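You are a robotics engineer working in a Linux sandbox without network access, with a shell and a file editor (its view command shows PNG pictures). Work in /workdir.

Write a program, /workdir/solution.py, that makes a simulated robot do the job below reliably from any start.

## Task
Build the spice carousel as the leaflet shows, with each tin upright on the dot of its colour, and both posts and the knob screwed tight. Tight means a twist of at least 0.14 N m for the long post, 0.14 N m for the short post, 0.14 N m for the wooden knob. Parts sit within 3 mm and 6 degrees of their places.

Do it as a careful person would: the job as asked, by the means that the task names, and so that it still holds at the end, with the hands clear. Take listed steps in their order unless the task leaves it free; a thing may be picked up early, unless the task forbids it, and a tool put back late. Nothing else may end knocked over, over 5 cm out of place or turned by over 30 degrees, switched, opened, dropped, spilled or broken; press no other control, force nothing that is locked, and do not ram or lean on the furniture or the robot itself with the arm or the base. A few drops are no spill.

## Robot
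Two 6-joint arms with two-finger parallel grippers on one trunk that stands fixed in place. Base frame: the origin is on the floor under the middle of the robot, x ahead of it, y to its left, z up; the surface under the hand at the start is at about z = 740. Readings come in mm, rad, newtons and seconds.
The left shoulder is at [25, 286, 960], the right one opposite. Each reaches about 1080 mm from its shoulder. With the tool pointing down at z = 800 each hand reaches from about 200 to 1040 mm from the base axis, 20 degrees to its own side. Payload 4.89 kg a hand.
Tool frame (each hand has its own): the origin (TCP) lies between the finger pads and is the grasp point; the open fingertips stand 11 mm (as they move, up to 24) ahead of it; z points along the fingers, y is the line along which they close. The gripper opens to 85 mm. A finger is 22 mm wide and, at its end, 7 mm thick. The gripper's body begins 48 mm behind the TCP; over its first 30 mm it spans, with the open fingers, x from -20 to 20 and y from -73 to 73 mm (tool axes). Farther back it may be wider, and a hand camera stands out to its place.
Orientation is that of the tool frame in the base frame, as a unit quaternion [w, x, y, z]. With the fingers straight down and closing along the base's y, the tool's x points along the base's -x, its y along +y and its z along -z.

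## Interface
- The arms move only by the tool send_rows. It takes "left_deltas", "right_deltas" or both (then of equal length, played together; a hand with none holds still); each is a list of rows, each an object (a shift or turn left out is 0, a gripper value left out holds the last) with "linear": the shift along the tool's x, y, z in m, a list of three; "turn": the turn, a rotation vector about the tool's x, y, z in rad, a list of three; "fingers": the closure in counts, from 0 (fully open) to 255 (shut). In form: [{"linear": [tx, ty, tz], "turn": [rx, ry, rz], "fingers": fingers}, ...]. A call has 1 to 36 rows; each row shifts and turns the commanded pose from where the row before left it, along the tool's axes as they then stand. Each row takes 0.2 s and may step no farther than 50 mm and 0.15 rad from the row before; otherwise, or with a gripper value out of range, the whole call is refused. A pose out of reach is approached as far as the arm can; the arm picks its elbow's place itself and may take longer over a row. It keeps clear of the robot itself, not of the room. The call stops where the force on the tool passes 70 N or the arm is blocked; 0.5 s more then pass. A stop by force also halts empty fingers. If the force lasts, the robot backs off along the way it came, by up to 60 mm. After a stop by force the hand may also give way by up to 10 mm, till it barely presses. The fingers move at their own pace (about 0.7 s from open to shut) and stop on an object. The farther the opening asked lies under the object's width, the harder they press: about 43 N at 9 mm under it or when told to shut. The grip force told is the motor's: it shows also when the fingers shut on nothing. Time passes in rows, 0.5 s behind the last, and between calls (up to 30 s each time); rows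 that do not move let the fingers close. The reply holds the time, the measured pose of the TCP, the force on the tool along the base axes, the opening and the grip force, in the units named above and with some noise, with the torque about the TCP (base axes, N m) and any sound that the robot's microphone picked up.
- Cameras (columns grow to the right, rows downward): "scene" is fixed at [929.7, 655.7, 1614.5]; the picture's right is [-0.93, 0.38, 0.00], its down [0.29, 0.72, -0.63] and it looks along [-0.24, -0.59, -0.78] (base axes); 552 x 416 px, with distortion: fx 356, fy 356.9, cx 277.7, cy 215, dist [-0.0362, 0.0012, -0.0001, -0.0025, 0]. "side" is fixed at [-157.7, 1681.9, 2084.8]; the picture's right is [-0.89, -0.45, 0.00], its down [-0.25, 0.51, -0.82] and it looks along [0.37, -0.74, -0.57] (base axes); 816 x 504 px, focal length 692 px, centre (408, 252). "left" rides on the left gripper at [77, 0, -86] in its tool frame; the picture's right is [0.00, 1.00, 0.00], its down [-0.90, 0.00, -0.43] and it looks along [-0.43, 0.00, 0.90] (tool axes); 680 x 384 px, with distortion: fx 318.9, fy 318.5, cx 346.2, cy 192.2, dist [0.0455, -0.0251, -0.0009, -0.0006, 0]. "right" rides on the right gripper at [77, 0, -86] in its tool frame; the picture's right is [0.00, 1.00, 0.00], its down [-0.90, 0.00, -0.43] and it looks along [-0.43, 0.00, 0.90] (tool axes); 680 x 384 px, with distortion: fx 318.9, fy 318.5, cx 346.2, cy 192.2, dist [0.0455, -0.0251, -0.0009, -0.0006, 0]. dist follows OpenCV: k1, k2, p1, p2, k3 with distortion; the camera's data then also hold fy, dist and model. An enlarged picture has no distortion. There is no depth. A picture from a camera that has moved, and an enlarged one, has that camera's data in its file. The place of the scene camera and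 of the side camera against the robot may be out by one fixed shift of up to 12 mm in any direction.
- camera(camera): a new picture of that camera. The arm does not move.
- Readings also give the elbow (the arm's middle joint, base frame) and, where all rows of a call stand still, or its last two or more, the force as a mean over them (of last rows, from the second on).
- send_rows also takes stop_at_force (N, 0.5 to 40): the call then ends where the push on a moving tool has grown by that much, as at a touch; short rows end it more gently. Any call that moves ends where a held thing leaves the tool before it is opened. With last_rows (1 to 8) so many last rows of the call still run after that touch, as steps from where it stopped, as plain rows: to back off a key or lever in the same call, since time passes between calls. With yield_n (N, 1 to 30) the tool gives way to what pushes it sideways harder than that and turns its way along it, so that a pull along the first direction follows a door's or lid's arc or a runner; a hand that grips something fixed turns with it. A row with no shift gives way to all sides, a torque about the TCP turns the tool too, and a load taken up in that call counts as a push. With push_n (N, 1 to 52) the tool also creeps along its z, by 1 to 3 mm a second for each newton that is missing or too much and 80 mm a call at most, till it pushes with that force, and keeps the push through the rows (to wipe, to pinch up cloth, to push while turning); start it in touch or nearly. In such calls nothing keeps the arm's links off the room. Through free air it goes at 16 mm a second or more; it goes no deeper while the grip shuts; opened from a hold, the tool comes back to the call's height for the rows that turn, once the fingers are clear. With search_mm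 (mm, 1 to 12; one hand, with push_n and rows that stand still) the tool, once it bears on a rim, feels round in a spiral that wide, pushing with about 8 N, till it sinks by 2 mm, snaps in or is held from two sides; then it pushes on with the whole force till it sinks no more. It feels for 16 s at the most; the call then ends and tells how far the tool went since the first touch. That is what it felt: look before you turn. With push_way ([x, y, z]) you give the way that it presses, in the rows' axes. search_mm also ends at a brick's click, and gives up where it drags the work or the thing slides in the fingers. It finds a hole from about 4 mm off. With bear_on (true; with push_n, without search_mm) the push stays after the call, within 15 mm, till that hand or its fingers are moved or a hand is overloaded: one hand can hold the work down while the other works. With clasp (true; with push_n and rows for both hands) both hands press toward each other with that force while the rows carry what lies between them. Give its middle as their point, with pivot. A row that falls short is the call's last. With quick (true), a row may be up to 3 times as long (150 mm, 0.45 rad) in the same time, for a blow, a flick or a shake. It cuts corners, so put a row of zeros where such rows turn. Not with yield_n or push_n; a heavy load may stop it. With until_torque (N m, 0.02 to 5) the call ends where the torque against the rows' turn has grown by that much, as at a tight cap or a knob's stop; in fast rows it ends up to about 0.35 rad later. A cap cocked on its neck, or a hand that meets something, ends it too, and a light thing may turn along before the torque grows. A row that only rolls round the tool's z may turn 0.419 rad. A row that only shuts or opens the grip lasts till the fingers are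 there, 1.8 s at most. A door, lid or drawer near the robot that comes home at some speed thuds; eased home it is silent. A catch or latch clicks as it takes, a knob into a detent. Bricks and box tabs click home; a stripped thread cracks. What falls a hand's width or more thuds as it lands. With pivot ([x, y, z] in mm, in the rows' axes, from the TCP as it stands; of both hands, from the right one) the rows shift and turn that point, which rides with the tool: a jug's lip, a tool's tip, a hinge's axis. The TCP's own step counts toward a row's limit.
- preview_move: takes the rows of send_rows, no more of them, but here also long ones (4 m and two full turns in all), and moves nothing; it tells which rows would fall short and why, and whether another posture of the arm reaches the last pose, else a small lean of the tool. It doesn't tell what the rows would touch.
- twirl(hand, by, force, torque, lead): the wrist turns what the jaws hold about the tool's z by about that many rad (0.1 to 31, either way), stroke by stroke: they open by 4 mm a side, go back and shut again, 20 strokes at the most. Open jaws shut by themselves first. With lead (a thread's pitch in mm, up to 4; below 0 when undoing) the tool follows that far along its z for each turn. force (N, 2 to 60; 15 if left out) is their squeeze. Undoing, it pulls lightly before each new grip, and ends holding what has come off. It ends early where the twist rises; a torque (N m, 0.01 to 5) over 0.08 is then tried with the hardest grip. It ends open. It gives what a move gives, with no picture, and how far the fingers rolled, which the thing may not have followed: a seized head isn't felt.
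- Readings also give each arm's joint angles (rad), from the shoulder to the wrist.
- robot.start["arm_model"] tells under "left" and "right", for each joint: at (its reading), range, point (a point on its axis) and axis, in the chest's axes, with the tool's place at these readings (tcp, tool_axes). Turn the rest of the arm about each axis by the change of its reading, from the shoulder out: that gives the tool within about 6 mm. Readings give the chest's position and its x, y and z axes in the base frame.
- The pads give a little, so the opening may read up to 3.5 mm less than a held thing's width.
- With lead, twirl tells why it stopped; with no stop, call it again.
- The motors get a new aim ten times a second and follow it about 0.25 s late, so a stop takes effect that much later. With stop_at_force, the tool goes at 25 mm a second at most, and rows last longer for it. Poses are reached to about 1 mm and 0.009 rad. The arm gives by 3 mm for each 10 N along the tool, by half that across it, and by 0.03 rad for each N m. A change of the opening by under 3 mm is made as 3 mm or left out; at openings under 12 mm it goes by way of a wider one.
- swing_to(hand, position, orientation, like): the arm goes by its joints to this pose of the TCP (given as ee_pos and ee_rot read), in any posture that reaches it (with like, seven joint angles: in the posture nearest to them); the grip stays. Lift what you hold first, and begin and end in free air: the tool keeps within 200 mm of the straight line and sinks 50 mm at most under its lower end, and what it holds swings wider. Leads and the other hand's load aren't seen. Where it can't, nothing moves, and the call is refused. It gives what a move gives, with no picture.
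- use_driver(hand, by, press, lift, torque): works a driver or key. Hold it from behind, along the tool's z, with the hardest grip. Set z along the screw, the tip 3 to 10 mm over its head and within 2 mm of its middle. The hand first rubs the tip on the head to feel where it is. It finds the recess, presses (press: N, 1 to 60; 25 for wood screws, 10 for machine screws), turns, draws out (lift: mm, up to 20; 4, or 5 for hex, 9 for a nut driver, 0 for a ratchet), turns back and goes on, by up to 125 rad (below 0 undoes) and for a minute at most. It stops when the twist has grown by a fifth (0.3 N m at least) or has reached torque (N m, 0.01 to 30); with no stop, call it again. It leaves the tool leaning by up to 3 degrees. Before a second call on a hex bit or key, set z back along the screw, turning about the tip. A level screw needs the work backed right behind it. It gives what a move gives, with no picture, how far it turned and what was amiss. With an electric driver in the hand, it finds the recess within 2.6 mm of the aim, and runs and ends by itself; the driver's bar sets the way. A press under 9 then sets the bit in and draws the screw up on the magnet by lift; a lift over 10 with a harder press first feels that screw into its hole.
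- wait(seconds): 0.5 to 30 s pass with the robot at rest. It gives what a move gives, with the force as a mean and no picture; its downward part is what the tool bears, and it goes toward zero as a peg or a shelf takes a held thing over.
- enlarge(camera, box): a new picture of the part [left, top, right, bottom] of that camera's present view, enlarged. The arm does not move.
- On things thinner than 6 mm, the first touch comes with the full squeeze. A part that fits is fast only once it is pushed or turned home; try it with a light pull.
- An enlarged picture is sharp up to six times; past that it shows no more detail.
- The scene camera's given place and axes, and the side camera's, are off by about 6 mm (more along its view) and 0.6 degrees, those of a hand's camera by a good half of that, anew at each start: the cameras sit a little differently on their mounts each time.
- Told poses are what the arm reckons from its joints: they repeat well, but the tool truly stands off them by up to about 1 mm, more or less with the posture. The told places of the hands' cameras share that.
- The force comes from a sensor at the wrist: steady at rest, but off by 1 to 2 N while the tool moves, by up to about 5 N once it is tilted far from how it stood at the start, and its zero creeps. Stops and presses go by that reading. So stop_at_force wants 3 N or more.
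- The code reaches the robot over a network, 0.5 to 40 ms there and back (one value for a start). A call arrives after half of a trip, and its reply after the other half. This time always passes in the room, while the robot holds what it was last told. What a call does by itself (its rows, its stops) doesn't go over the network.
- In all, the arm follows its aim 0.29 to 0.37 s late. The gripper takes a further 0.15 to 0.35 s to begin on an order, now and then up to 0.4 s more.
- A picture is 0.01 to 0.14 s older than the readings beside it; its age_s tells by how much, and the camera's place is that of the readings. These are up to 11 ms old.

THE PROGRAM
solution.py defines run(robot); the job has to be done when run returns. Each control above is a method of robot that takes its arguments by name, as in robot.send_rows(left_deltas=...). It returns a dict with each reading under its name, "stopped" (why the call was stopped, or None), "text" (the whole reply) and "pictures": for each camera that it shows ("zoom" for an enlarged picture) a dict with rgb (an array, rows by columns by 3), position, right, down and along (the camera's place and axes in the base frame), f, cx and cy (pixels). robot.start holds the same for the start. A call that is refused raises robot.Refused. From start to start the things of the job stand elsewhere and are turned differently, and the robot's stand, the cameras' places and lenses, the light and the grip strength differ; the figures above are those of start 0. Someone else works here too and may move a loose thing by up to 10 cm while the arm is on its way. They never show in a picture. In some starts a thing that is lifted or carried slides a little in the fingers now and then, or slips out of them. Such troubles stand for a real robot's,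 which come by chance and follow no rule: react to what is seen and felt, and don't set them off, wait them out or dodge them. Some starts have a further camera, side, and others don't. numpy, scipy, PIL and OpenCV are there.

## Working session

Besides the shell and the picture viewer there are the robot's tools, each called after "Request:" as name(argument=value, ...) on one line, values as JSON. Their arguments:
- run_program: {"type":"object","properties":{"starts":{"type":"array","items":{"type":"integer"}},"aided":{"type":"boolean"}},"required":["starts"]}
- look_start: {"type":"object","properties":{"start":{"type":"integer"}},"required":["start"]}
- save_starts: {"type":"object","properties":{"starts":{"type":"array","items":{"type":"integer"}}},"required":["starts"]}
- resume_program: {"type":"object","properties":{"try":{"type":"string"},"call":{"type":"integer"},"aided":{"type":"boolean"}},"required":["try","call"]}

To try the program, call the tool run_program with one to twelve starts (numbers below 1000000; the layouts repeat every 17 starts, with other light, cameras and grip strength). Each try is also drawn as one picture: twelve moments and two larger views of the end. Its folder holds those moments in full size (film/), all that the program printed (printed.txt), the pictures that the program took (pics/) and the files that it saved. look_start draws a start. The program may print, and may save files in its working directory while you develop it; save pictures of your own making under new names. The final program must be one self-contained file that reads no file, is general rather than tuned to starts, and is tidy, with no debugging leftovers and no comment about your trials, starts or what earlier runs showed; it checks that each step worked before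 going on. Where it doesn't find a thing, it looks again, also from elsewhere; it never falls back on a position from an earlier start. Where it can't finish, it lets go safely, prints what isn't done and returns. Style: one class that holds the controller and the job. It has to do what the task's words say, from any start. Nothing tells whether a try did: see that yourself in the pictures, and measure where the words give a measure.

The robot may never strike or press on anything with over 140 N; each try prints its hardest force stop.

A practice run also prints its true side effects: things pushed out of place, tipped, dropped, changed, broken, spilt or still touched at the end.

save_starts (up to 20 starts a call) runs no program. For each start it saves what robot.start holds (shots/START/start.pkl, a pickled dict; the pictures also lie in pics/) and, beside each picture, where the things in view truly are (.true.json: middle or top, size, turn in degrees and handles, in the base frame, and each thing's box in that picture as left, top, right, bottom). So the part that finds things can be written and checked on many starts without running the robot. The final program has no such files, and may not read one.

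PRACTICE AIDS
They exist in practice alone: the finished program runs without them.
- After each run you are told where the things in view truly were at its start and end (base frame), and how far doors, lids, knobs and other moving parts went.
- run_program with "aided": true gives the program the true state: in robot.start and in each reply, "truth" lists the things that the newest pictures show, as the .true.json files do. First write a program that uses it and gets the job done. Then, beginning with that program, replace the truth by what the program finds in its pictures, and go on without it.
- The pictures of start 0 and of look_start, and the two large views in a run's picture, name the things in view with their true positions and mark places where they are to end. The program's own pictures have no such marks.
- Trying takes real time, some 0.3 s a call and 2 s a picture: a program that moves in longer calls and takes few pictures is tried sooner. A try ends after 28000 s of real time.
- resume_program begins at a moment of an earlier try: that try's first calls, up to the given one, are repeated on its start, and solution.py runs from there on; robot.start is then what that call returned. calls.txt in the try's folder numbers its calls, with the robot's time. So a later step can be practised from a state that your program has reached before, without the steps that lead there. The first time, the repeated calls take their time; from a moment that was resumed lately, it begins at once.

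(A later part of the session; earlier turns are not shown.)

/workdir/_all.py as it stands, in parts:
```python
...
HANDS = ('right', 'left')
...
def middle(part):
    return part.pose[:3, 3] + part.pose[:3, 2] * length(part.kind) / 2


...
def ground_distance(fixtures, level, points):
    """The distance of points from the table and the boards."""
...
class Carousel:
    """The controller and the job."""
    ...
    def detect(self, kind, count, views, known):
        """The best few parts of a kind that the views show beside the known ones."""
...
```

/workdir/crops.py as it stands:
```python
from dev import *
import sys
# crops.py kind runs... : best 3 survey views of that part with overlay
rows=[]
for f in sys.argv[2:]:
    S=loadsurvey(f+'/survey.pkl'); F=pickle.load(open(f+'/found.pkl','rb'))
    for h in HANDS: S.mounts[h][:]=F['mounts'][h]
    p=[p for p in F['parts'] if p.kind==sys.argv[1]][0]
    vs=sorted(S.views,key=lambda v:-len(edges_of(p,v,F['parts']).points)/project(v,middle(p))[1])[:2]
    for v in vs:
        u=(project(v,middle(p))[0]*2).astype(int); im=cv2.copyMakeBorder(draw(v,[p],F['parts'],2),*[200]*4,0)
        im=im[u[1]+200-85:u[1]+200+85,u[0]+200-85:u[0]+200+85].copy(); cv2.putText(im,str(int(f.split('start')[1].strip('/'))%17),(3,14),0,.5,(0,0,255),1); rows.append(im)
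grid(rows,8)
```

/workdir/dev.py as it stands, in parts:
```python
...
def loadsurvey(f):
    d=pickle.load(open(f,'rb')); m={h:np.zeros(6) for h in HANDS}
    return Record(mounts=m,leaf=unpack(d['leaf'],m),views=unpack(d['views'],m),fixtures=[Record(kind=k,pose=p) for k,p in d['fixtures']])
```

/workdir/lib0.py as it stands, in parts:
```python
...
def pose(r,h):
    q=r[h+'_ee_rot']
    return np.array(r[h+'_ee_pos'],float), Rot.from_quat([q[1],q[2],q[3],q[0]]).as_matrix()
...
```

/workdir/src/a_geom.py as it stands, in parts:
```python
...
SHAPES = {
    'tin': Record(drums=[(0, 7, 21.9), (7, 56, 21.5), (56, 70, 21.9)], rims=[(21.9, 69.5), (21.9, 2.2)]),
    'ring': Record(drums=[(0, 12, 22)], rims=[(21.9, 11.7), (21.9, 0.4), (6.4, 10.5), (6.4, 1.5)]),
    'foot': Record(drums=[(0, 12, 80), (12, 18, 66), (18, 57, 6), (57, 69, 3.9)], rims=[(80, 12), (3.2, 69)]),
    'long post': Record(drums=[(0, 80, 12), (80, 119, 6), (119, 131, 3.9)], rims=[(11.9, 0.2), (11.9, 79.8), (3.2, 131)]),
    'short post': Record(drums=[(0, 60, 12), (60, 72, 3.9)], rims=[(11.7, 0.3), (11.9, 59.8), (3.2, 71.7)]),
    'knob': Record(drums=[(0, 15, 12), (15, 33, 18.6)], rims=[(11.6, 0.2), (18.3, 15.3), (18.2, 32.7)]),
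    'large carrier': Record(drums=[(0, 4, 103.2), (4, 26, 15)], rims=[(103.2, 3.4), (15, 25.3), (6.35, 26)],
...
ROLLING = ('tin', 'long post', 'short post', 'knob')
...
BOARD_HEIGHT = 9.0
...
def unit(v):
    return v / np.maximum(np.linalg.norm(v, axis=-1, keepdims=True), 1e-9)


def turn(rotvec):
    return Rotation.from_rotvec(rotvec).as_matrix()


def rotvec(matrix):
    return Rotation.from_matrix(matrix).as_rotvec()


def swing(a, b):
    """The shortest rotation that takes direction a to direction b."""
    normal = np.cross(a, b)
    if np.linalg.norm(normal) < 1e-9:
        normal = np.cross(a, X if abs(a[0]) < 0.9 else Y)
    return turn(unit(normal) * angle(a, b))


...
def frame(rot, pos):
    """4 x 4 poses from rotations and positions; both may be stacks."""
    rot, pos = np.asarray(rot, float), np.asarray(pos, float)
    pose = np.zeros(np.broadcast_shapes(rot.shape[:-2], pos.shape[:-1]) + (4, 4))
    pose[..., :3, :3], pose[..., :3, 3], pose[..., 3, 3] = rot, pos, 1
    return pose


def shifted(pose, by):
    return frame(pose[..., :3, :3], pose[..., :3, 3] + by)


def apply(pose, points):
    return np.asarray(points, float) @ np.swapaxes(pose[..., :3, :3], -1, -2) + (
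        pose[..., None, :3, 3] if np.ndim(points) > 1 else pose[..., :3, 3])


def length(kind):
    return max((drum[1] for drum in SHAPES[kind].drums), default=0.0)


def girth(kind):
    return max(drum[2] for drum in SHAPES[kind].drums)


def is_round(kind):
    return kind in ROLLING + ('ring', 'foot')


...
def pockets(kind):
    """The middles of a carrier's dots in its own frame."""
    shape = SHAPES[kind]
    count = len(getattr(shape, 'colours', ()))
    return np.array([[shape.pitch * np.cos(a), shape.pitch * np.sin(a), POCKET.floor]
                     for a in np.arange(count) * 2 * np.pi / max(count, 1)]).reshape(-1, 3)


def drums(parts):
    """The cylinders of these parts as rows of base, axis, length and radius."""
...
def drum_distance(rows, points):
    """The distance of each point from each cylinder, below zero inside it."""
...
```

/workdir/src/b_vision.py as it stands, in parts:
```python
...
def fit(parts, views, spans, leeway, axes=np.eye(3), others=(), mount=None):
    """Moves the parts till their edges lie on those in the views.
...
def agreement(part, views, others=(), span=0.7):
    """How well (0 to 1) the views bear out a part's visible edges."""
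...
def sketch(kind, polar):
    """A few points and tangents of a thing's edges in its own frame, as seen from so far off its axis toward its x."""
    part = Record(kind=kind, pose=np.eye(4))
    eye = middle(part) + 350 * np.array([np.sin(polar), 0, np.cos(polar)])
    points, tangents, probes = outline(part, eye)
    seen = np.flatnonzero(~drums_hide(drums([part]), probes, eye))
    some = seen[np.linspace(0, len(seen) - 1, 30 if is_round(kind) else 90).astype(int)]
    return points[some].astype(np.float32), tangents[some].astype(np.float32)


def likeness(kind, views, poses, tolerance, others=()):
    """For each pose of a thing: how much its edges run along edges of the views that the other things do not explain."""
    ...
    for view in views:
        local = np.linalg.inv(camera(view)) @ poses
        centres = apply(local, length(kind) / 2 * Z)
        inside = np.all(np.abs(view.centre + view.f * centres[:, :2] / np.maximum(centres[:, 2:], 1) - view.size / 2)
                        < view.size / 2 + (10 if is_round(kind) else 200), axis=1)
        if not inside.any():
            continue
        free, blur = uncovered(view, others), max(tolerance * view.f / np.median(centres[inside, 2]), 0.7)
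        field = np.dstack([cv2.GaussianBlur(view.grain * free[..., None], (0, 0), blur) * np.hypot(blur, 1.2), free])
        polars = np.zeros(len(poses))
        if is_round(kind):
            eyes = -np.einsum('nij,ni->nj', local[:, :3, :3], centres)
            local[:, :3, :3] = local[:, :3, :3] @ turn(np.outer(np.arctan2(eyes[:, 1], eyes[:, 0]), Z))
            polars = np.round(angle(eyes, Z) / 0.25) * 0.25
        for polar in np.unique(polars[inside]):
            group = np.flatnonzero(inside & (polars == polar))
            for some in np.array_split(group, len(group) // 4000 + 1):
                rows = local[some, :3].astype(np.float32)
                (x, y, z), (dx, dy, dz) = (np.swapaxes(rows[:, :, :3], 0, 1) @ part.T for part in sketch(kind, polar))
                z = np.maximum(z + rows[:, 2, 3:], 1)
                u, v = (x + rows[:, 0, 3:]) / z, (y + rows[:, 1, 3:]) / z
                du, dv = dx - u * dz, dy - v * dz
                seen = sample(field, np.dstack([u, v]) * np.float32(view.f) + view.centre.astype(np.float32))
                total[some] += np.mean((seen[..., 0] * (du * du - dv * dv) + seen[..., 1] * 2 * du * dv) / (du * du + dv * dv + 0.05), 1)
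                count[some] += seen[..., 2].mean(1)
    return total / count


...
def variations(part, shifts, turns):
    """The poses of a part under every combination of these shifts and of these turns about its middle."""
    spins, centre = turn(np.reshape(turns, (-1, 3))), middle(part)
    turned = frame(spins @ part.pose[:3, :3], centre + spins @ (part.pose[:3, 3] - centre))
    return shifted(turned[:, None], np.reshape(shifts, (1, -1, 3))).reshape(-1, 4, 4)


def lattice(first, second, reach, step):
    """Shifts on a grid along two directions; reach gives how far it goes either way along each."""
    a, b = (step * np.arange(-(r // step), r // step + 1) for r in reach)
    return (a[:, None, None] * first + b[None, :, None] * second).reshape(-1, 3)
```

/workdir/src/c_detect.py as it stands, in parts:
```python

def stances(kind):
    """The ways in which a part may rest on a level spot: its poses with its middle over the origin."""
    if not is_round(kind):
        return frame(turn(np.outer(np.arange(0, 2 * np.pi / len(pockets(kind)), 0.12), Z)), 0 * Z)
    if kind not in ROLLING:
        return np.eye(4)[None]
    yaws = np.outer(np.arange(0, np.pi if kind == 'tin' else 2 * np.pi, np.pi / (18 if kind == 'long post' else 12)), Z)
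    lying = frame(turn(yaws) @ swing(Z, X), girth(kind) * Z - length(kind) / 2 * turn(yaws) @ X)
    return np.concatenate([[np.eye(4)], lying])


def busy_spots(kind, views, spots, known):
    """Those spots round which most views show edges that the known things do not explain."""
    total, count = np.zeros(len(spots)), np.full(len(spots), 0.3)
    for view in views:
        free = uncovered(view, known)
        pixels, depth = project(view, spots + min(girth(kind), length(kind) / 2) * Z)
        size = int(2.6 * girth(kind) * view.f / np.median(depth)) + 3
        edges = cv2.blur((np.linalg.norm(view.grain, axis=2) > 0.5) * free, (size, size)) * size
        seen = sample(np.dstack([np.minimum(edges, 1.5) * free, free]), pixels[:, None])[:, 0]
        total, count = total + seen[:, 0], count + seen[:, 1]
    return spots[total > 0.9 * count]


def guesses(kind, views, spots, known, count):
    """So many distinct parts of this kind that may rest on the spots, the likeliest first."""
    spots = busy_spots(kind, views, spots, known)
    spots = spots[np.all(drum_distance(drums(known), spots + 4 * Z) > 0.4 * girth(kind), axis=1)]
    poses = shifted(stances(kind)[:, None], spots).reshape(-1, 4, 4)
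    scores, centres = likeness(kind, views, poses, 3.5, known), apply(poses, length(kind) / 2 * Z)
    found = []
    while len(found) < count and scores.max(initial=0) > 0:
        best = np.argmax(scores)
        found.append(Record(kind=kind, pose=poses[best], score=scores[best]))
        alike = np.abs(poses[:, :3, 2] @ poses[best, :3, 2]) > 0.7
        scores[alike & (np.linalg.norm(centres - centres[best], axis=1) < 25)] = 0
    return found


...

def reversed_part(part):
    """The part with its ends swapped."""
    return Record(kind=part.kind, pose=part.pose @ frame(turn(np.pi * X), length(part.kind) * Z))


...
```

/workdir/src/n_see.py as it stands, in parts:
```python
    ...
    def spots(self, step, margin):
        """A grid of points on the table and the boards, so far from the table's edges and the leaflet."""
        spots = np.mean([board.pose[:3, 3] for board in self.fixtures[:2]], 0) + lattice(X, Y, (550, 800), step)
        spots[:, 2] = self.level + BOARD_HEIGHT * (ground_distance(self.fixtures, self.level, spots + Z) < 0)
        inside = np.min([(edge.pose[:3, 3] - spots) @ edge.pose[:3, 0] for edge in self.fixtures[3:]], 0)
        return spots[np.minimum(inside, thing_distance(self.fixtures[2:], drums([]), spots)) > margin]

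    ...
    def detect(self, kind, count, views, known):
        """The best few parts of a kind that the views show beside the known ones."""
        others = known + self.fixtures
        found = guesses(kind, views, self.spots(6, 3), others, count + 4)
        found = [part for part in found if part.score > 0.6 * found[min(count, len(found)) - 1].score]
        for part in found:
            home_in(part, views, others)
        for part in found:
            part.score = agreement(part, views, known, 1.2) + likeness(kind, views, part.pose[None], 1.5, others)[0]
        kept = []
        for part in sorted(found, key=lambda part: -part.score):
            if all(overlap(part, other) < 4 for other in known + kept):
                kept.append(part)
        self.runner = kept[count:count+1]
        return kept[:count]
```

View /workdir/m1.png

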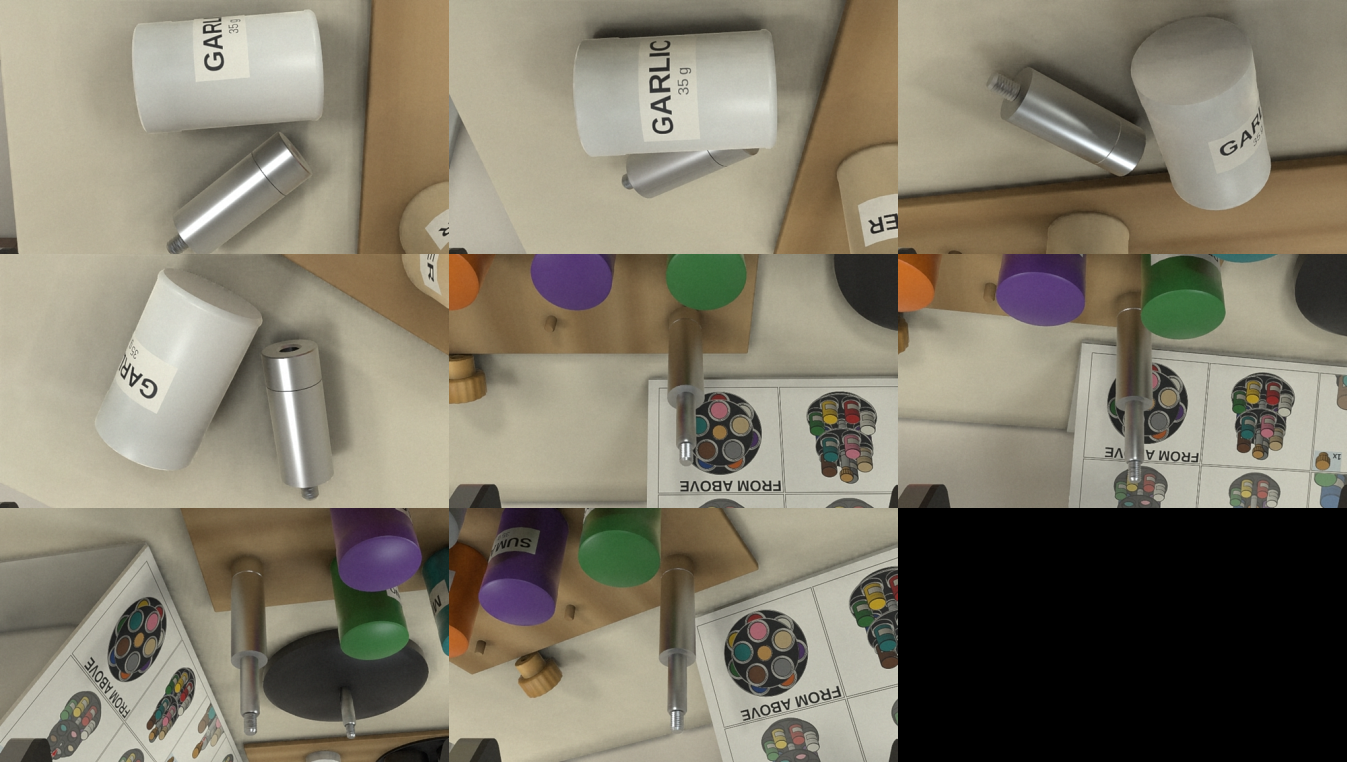

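```bash
cd /workdir; python - <<'E'
s=open('src/a_geom.py').read()
s=s.replace("rims=[(11.9, 0.2), (11.9, 79.8), (3.2, 131)])","\n                        rims=[(11.7, 0.3), (4.6, 0), (12, 15), (11.9, 79.8), (3.2, 131)])").replace(", \n",",\n")
s=s.replace("rims=[(11.7, 0.3), (11.9, 59.8), (3.2, 71.7)])","rims=[(11.7, 0.3), (4.6, 0), (12, 15), (11.9, 59.6), (3.2, 71.5)])")
s=s.replace("rims=[(11.6, 0.2), (18.3, 15.3)","rims=[(11.6, 0.2), (4.6, 0), (18.3, 15.3)")
open('src/a_geom.py','w').write(s)
s=open('src/b_vision.py').read()
s=s.replace("30 if is_round(kind) else 90","40 if is_round(kind) else 80")
open('src/b_vision.py','w').write(s)
s=open('src/c_detect.py').read()
a=s.index('def stances'); b=s.index('def busy_spots')
s=s[:a]+'''def stances(kind):
    """The ways in which a part may rest: its poses with its middle over the origin."""
    if not is_round(kind):
        return frame(turn(np.outer(np.arange(0, 2 * np.pi / len(pockets(kind)), 0.15), Z)), 0 * Z)
    rots = [np.eye(3)]
    if kind in ROLLING:
        yaws = np.arange(0, np.pi if kind == 'tin' else 2 * np.pi, np.pi / (18 if kind == 'long post' else 12))
        rots += [turn(yaw * Z) @ turn((np.pi / 2 + tilt) * Y) for yaw in yaws for tilt in ((0,) if length(kind) > 100 else (-0.3, 0, 0.3))]
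    return frame(rots, -length(kind) / 2 * np.array(rots)[:, :, 2])


def ground_height(fixtures, points):
    """The height of the table or the board under these points."""
    on_board = [np.all(np.abs((points - board.pose[:3, 3]) @ board.pose[:3, :2]) < np.array(SHAPES[board.kind].size) / 2, -1)
                for board in fixtures[:2]]
    return fixtures[0].pose[2, 3] + BOARD_HEIGHT * np.any(on_board, 0)


def rested(kind, poses, fixtures):
    """The poses raised or lowered till the part just touches the table or a board."""
    axis = poses[:, :3, 2]
    down = unit(axis * axis[:, 2:] - Z + 1e-6 * X)
    gaps = []
    for (low, high, radius), out in product(SHAPES[kind].drums, (down, 0 * down, -down)):
        for z in np.linspace(low, high, int((high - low) / 15) + 2):
            points = poses[:, :3, 3] + z * axis + radius * out
            gaps.append(points[:, 2] - ground_height(fixtures, points))
    return shifted(poses, -np.outer(np.min(gaps, 0), Z))


'''+s[b:]
a=s.index('def guesses'); b=s.index('def reversed_part')
s=s[:a]+'''def peaks(kind, poses, scores, count, apart, parallel):
    """Parts at the best poses that lie so far apart, or whose axes have less than this dot product."""
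    found, centres, scores = [], apply(poses, length(kind) / 2 * Z), scores.copy()
    while len(found) < count and scores.max(initial=0) > 0:
        best = np.argmax(scores)
        found.append(Record(kind=kind, pose=poses[best], score=scores[best]))
        dots = poses[:, :3, 2] @ poses[best, :3, 2]
        scores[((dots if parallel > 0.9 else np.abs(dots)) > parallel) & (np.linalg.norm(centres - centres[best], axis=1) < apart)] = 0
    return found


def guesses(kind, views, spots, known, fixtures, count):
    """So many distinct parts of this kind that may rest on the spots, the likeliest first."""
    spots = busy_spots(kind, views, spots, known + fixtures)
    spots = spots[np.all(drum_distance(drums(known), spots + 4 * Z) > 0.4 * girth(kind), axis=1)]
    poses = rested(kind, shifted(stances(kind)[:, None], spots).reshape(-1, 4, 4), fixtures)
    return peaks(kind, poses, likeness(kind, views, poses, 3.5, known + fixtures), count, 25, 0.7)


def home_in(part, views, known, fixtures, spans):
    """Takes a rough guess of a loose part to the pose that fits best; a lying part may rest aslant and either way round."""
    axis, lying = part.pose[:3, 2], abs(part.pose[2, 2]) < 0.8
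    if lying:
        side = unit(np.cross(Z, axis))
        turns = lattice(side, Z, (0.4, 0.25), 0.08) + np.arcsin(axis[2]) * side
        ways = [variations(way, lattice(np.cross(side, Z), side, (12, 6), 3), turns) for way in (part, reversed_part(part))]
    else:
        turns = lattice(X, Y, (0.3, 0.3), 0.1) + rotvec(swing(axis, np.sign(axis[2]) * Z))
        ways = [variations(part, lattice(X, Y, (4, 4), 2), turns if is_round(part.kind) else np.outer(np.arange(-3, 4) / 30, Z))]
    poses = rested(part.kind, np.concatenate(ways), fixtures)
    tries = peaks(part.kind, poses, likeness(part.kind, views, poses, 1.8, known + fixtures), 6 if lying else 1, 5, 0.98)
    for attempt in tries:
        fit([attempt], views, spans, (3, 3, 2, 0.07, 0.07, 0.07), others=known)
        attempt.score = agreement(attempt, views, known, spans[-1])
    best = max(tries, key=lambda attempt: attempt.score, default=Record(pose=part.pose, score=0))
    part.pose, part.score = best.pose, best.score


'''+s[b:]
open('src/c_detect.py','w').write(s)
s=open('src/n_see.py').read()
a=s.index("        others = known + self.fixtures"); b=s.index("        kept = []")
s=s[:a]+'''        found = guesses(kind, views, self.spots(6, 3), known, self.fixtures, count + 4)
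        found = [part for part in found if part.score > 0.7 * found[min(count, len(found)) - 1].score]
        for part in found:
            home_in(part, views, known, self.fixtures, (2.5, 2, 1.5, 1.2))
            part.score += likeness(kind, views, part.pose[None], 1.5, known + self.fixtures)[0]
'''+s[b:]
s=s.replace("""        spots[:, 2] = self.level + BOARD_HEIGHT * (ground_distance(self.fixtures, self.level, spots + Z) < 0)
""","""        spots[:, 2] = ground_height(self.fixtures, spots)
""")
open('src/n_see.py','w').write(s)
E
OMP_NUM_THREADS=1 OPENBLAS_NUM_THREADS=1 python t4.py runs/009_* runs/010_* | sed 's/leaf.*| tin/|/'; python crops.py 'short post' runs/009_* runs/010_*
```

```text
2 | 1.03/0.00 | ring 1.32/0.00 | long po 0.83/0.58 [938 -80 816] 1.00 | knob 1.10/0.00 [ 949 -343  757] 1.00 | short p 0.87/0.00 [1051 -183  752] -0.02 err 1.6 t 30
4 | 0.93/0.59 | ring 1.32/0.00 | long po 0.72/0.51 [738 -29 816] 1.00 | knob 1.13/0.00 [ 668 -298  755] 1.00 | short p 0.69/0.00 [ 720 -144  761] 0.01 err 2.2 t 28
0 | 1.05/0.55 | ring 1.32/0.00 | long po 0.80/0.00 [ 890 -180  815] 1.00 | knob 1.00/0.00 [ 878 -413  764] 1.00 | short p 0.68/0.38 [ 894 -316  761] -0.04 err 3.0 t 30
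1 | 1.01/0.00 | ring 1.32/0.00 | long po 0.78/0.00 [837  21 816] 1.00 | knob 0.92/0.40 [ 887 -160  758] 0.38 | short p 0.51/0.00 [ 743 -276  757] -0.13 err 2.3 t 30
5 | 1.04/0.00 | ring 1.24/0.00 | long po 0.67/0.00 [ 887 -127  817] 1.00 | knob 0.87/0.00 [ 888 -328  765] 1.00 | short p 0.54/0.42 [ 843 -419  755] 0.12 err 3.5 t 26
6 | 1.02/0.55 | ring 1.27/0.00 | long po 0.78/0.00 [ 789 -180  817] 1.00 | knob 1.02/0.00 [ 806 -354  766] 1.00 | short p 0.43/0.00 [ 814 -231  761] -0.01 err 2.7 t 26
7 | 0.94/0.51 | ring 1.28/0.00 | long po 0.77/0.00 [889 -80 816] 1.00 | knob 0.90/0.48 [ 939 -263  758] 0.39 | short p 0.52/0.00 [ 862 -231  766] -0.35 err 1.5 t 40
10 | 1.04/0.60 | ring 1.41/0.00 | long po 0.78/0.00 [839 -80 815] 1.00 | knob 1.04/0.00 [ 868 -328  764] 1.00 | short p 0.51/0.00 [ 834 -206  775] 0.32 err 2.3 t 29
12 | 1.03/0.58 | ring 1.31/0.00 | long po 0.71/0.43 [ 787 -129  816] 1.00 | knob 1.08/0.00 [ 891 -191  756] 1.00 | short p 0.72/0.00 [ 775 -270  762] -0.01 err 2.6 t 31
13 | 0.94/0.63 | ring 1.38/0.00 | long po 0.71/0.00 [738 -80 816] 1.00 | knob 0.91/0.00 [ 650 -148  765] 1.00 | short p 0.79/0.39 [ 786 -257  758] -0.26 err 1.5 t 29
14 | 1.00/0.51 | ring 1.34/0.00 | long po 0.82/0.00 [837 -30 816] 1.00 | knob 0.99/0.48 [ 852 -170  765] 1.00 | short p 0.67/0.00 [ 845 -302  756] -0.17 err 1.6 t 29
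15 | 0.90/0.60 | ring 1.33/0.00 | long po 0.75/0.50 [937  21 816] 1.00 | knob 0.88/0.00 [935 -52 765] 1.00 | short p 0.76/0.00 [ 941 -128  761] 0.01 err 1.9 t 29
16 | 1.00/0.56 | ring 1.16/0.00 | long po 0.74/0.00 [ 789 -129  816] 1.00 | knob 0.96/0.00 [ 807 -311  765] 1.00 | short p 0.84/0.46 [ 779 -245  761] -0.01 err 2.7 t 32
```

View /workdir/m1.png

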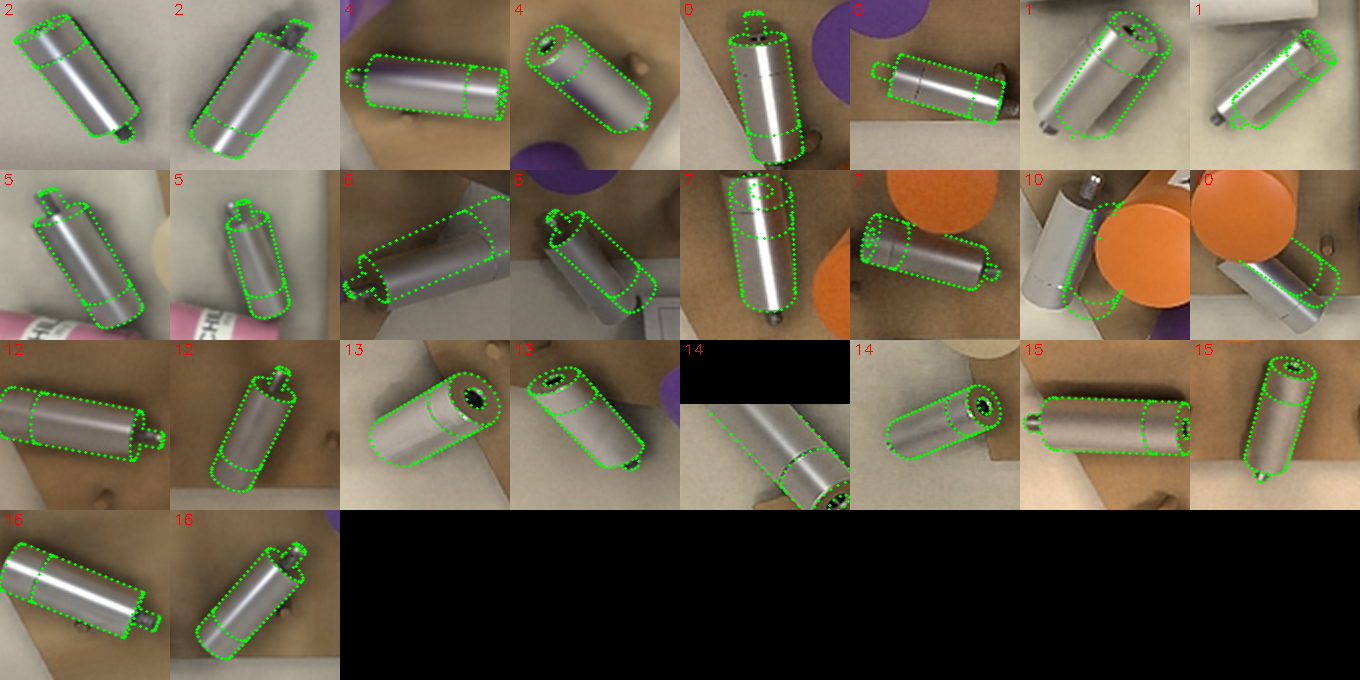

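```bash
cd /workdir; python - <<'E'
s=open('src/b_vision.py').read()
s=s.replace("""        field = np.dstack([cv2.GaussianBlur(view.grain * free[..., None], (0, 0), blur) * np.hypot(blur, 1.2), free])
""","""        field = cv2.GaussianBlur(view.grain * free[..., None], (0, 0), blur) * np.hypot(blur, 1.2)
        field = np.dstack([field / np.sqrt(np.sum(field * field, 2, keepdims=True) + 0.4), free])
""")
open('src/b_vision.py','w').write(s)
s=open('src/c_detect.py').read()
s=s.replace("lattice(side, Z, (0.4, 0.25), 0.08)","lattice(side, Z, (0.41, 0.31), 0.1)").replace("(12, 6), 3)","(15, 9), 3)").replace("6 if lying else 1","10 if lying else 1")
s=s.replace("""frame(turn(np.pi * X), length(part.kind) * Z))""","""frame(turn(np.pi * X), max(high for _, high, radius in SHAPES[part.kind].drums if radius > 9) * Z))""")
s=s.replace('''    return Record(kind=part.kind, pose=part.pose @ frame(turn(np.pi * X), max(high for _, high, radius in SHAPES[part.kind].drums if radius > 9) * Z))''','''    body = max(high for _, high, radius in SHAPES[part.kind].drums if radius > 9)
    return Record(kind=part.kind, pose=part.pose @ frame(turn(np.pi * X), body * Z))''')
open('src/c_detect.py','w').write(s)
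E
cat > t6.py <<'E'
from dev import *
import sys,time
def one(f):
    s=int(f.split('start')[1].split('/')[0])%17
    S=loadsurvey(f+'/survey.pkl'); F=pickle.load(open(f+'/found.pkl','rb')); t=time.time()
    for h in HANDS: S.mounts[h][:]=F['mounts'][h]
    c=Carousel.__new__(Carousel); c.mounts=S.mounts; c.fixtures=F['fixtures']; c.level=740.
    known=F['parts'][:-1]
    g=guesses('short post',S.views,c.spots(6,3),known,c.fixtures,3); o='%d '%s+' '.join('%.2f%s'%(p.score,middle(p).round()) for p in g)
    got=c.detect('short post',1,S.views,known); p=got[0]
    F['parts']=known+got; pickle.dump(F,open(f+'/found.pkl','wb'))
    return o+' -> %.2f %s %s t %.0f'%(p.score,middle(p).round(),p.pose[:3,2],time.time()-t)
if __name__=='__main__':
    from multiprocessing import Pool
    cv2.setNumThreads(1)
    for o in Pool(2).imap(one,sys.argv[1:]): print(o,flush=True)
E
export OMP_NUM_THREADS=1 OPENBLAS_NUM_THREADS=1; python t6.py runs/009_* runs/010_* ; python crops.py 'short post' runs/009_* runs/010_*
```

```text
2 0.28[1039. -186.  762.] 0.23[1045. -186.  759.] 0.19[ 769. -354.  753.] -> 0.88 [1051. -183.  752.] [-0.03  1.   -0.02] t 6
4 0.29[ 720. -142.  761.] 0.22[ 696. -130.  785.] 0.19[840. -70. 759.] -> 0.71 [ 720. -144.  761.] [ 0.92 -0.38  0.01] t 5
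0 0.28[ 887. -302.  771.] 0.19[ 875. -302.  771.] 0.19[1121.  226.  759.] -> 0.75 [ 898. -305.  761.] [0.31 0.95 0.01] t 4
1 0.26[ 747. -284.  752.] 0.19[ 711. -284.  762.] 0.17[ 723. -266.  776.] -> 0.69 [ 743. -288.  752.] [ 0.64 -0.77 -0.  ] t 5
5 0.22[ 833. -406.  759.] 0.18[ 839. -412.  762.] 0.17[1115.  278.  759.] -> 0.63 [ 856. -418.  752.] [0.94 0.33 0.  ] t 7
6 0.22[ 809. -224.  768.] 0.17[ 845. -206.  759.] 0.16[ 797. -230.  771.] -> 0.47 [ 814. -230.  760.] [-0.67 -0.74 -0.01] t 7
7 0.23[ 854. -233.  771.] 0.20[ 848. -221.  771.] 0.18[1118. -107.  759.] -> 0.67 [ 864. -232.  762.] [ 0.29  0.96 -0.02] t 9
10 0.33[ 840. -202.  771.] 0.19[714. -40. 771.] 0.18[ 834. -208.  771.] -> 0.57 [ 840. -201.  770.] [-0.7  -0.68  0.2 ] t 5
12 0.29[ 777. -269.  761.] 0.16[1017.  277.  759.] 0.15[ 777. -257.  771.] -> 0.74 [ 775. -270.  762.] [-0.89  0.45 -0.01] t 4
13 0.29[ 783. -253.  759.] 0.16[ 765. -265.  785.] 0.16[ 723. -343.  752.] -> 0.84 [ 786. -257.  758.] [ 0.95  0.18 -0.26] t 4
14 0.26[ 837. -295.  761.] 0.17[ 513. -109.  759.] 0.15[849. -49. 761.] -> 0.71 [ 845. -302.  756.] [ 0.43 -0.88 -0.17] t 4
15 0.33[ 938. -125.  761.] 0.18[ 920. -119.  785.] 0.18[ 914. -119.  771.] -> 0.79 [ 941. -128.  761.] [ 0.95 -0.3   0.01] t 4
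16 0.27[ 780. -245.  761.] 0.21[ 594. -419.  752.] 0.18[ 624. -395.  776.] -> 0.87 [ 779. -245.  761.] [-0.76  0.65 -0.01] t 6
```

View /workdir/m1.png

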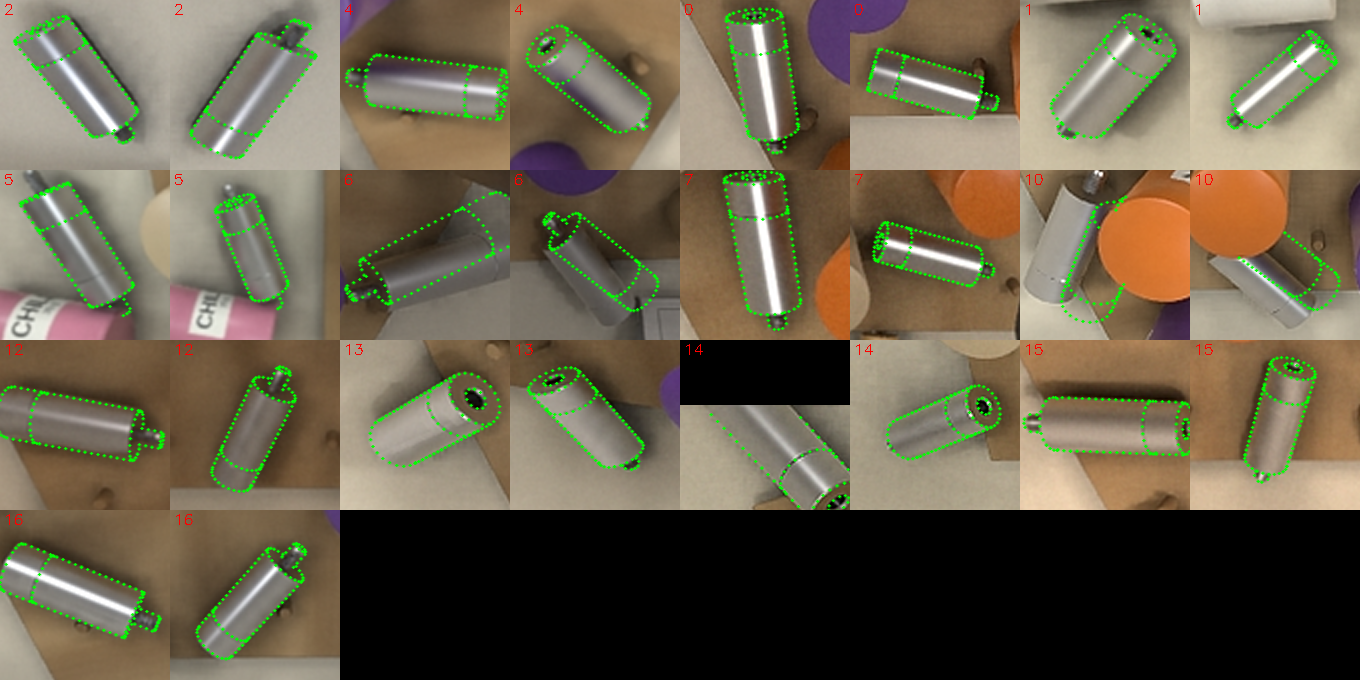

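```bash
cd /workdir; cat > t7.py <<'E'
from dev import *
for f in ('runs/010_start23','runs/010_start27','runs/010_start22'):
    S=loadsurvey(f+'/survey.pkl'); F=pickle.load(open(f+'/found.pkl','rb'))
    for h in HANDS: S.mounts[h][:]=F['mounts'][h]
    p=F['parts'][-1]; known=F['parts'][:-1]; fx=F['fixtures']; axis=p.pose[:3,2]; side=unit(np.cross(Z,axis))
    turns=lattice(side,Z,(.51,.31),.1)+np.arcsin(axis[2])*side
    sh=lattice(np.cross(side,Z),side,(15,12),3)[:,None]+np.outer(np.arange(750,775,3)-middle(p)[2],Z)
    poses=np.concatenate([variations(w,sh,turns) for w in (p,reversed_part(p))])
    for a in peaks(p.kind,poses,likeness(p.kind,S.views,poses,1.8,known+fx),8,5,.98):
        s0=a.score; fit([a],S.views,(2.5,2,1.5,1.2),(3,3,2,.07,.07,.07),others=known)
        print(f[-2:],'%.2f %.2f'%(s0,agreement(a,S.views,known,1.2)),middle(a).round(),a.pose[:3,2],'rest %.1f'%(rested(a.kind,a.pose[None],fx)[0,2,3]-a.pose[2,3]))
    print(fx[1].pose[:3,3])
E
python t7.py
```

```text
23 0.23 0.44 [ 820. -237.  761.] [-0.82 -0.57 -0.02] rest 0.4
23 0.22 0.25 [ 816. -231.  757.] [-0.61 -0.79 -0.  ] rest 4.1
23 0.22 0.22 [ 814. -228.  760.] [0.4 0.9 0.2] rest 8.0
23 0.21 0.23 [ 816. -228.  759.] [-0.41 -0.83 -0.37] rest 10.5
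23 0.21 0.24 [ 813. -228.  763.] [0.42 0.87 0.27] rest 7.0
23 0.21 0.23 [ 817. -228.  758.] [-0.51 -0.84 -0.17] rest 6.5
23 0.21 0.26 [ 814. -230.  760.] [-0.61 -0.79 -0.03] rest 1.3
23 0.21 0.26 [ 818. -239.  751.] [-0.79 -0.55  0.28] rest 10.5
[ 674.21 -280.46  739.99]
27 0.27 0.36 [ 835. -201.  775.] [-0.77 -0.59  0.23] rest -5.9
27 0.26 0.29 [ 836. -201.  773.] [ 0.74  0.64 -0.19] rest -7.9
27 0.26 0.31 [ 837. -201.  772.] [-0.77 -0.52  0.37] rest 1.1
27 0.26 0.29 [ 830. -207.  774.] [-0.84 -0.46  0.29] rest -3.6
27 0.25 0.30 [ 831. -209.  775.] [-0.67 -0.59  0.45] rest 0.7
27 0.25 0.31 [ 834. -205.  772.] [-0.73 -0.66  0.18] rest -5.1
27 0.25 0.31 [ 836. -202.  773.] [-0.71 -0.7   0.06] rest -9.7
27 0.25 0.32 [ 838. -200.  773.] [ 0.76  0.52 -0.39] rest -3.7
[ 723.65 -172.11  739.99]
22 0.25 0.48 [ 845. -423.  751.] [-0.94 -0.35 -0.02] rest 1.4
22 0.21 0.47 [ 845. -422.  752.] [-0.94 -0.35 -0.02] rest 0.7
22 0.21 0.48 [ 845. -423.  751.] [-0.95 -0.32  0.02] rest 1.6
22 0.20 0.37 [ 844. -420.  754.] [-0.97 -0.18  0.17] rest 3.7
22 0.20 0.33 [ 842. -417.  757.] [-0.97 -0.2   0.11] rest -1.4
22 0.20 0.44 [ 845. -421.  753.] [-0.9  -0.43 -0.1 ] rest 1.4
22 0.20 0.46 [ 846. -423.  751.] [-0.91 -0.41 -0.09] rest 3.3
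22 0.19 0.42 [ 856. -419.  751.] [0.94 0.34 0.01] rest 1.1
[ 770.59 -228.54  739.99]
```

```bash
cd /workdir; sed -i 's/count\[some\] += seen\[..., 2\].mean(1)/count[some] += np.sqrt(seen[..., 2].mean(1))/' src/b_vision.py; sed -i 's/count, 25, 0.7)/count, min(girth(kind) + 2, 25), 0.7)/' src/c_detect.py
export OMP_NUM_THREADS=1 OPENBLAS_NUM_THREADS=1; python t6.py runs/010_start2[237] | sed 's/.*->//'; python - <<'E'
from dev import *
D={};dots=[]
for f in glob.glob('runs/009_*')+glob.glob('runs/010_*'):
    for p in pickle.load(open(f+'/found.pkl','rb'))['parts']:
        if p.kind=='tin': D.setdefault(p.name.split()[0],[]).append(p.shade)
        if 'carrier' in p.kind: dots.append(p)
ft=lambda a:np.stack([a[...,0]-a[...,1],a[...,2]-a[...,1],a.mean(-1)],-1)
M={}
for k,v in D.items():
    a=ft(np.array(v)); M[k]=np.median(v,0); print(k,np.exp(M[k])-.08,np.median(a,0),a.min(0),a.max(0))
for p in dots:
    ref=ft(np.array([M[c] for c in SHAPES[p.kind].colours])); a=ft(p.shade)
    e=sorted(np.nansum(((np.roll(a,k,0)-ref)*[1,1,.5])**2)**.5 for k in range(len(ref))); print('%.2f/%.2f'%(e[0],e[1]),end=' ')
E
```

```text
 0.71 [ 845. -423.  751.] [-0.94 -0.35 -0.02] t 7
 0.63 [ 820. -237.  761.] [-0.82 -0.58 -0.02] t 8
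 0.65 [ 854. -214.  760.] [-0.72 -0.69  0.  ] t 10
yellow [1.03 0.9  0.29] [ 0.12 -0.98 -0.31] [ 0.1  -1.06 -0.35] [ 0.13 -0.89 -0.25]
brown [0.55 0.43 0.36] [ 0.22 -0.13 -0.66] [ 0.21 -0.22 -0.88] [ 0.32 -0.11 -0.61]
red [0.84 0.31 0.33] [ 0.85  0.04 -0.63] [ 0.8   0.01 -0.77] [ 0.94  0.06 -0.58]
blue [0.3  0.47 0.88] [-0.38  0.55 -0.53] [-0.4   0.53 -0.6 ] [-0.32  0.57 -0.47]
teal [0.25 0.62 0.7 ] [-0.75  0.1  -0.57] [-0.79  0.08 -0.6 ] [-0.62  0.11 -0.54]
pink [1.01 0.67 0.85] [ 0.38  0.22 -0.09] [ 0.37  0.21 -0.25] [ 0.4   0.23 -0.06]
purple [0.48 0.34 0.73] [ 0.29  0.67 -0.55] [ 0.27  0.65 -0.6 ] [ 0.32  0.71 -0.52]
green [0.31 0.6  0.37] [-0.54 -0.4  -0.71] [-0.58 -0.42 -0.74] [-0.49 -0.39 -0.66]
orange [0.99 0.56 0.25] [ 0.52 -0.68 -0.51] [ 0.5  -0.73 -0.56] [ 0.54 -0.59 -0.46]
grey [0.63 0.66 0.75] [-0.05  0.11 -0.28] [-0.05  0.08 -0.34] [-0.    0.12 -0.26]
white [1.   1.04 1.12] [-0.03  0.07  0.13] [-0.04  0.04 -0.03] [0.   0.08 0.19]
beige [0.9  0.84 0.74] [ 0.06 -0.11 -0.1 ] [ 0.05 -0.16 -0.25] [ 0.09 -0.1  -0.06]
0.52/2.12 0.32/1.24 0.64/2.65 0.47/1.24 0.59/2.60 0.38/1.24 0.67/2.58 0.47/1.26 0.58/2.62 0.37/1.24 0.67/2.69 0.41/1.21 0.66/2.63 0.39/1.21 0.50/2.43 0.25/1.25 0.66/2.15 0.41/1.25 0.46/2.50 0.41/1.19 0.67/2.62 0.37/1.36 0.54/2.64 0.40/1.17 0.57/2.71 0.28/1.35 
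```

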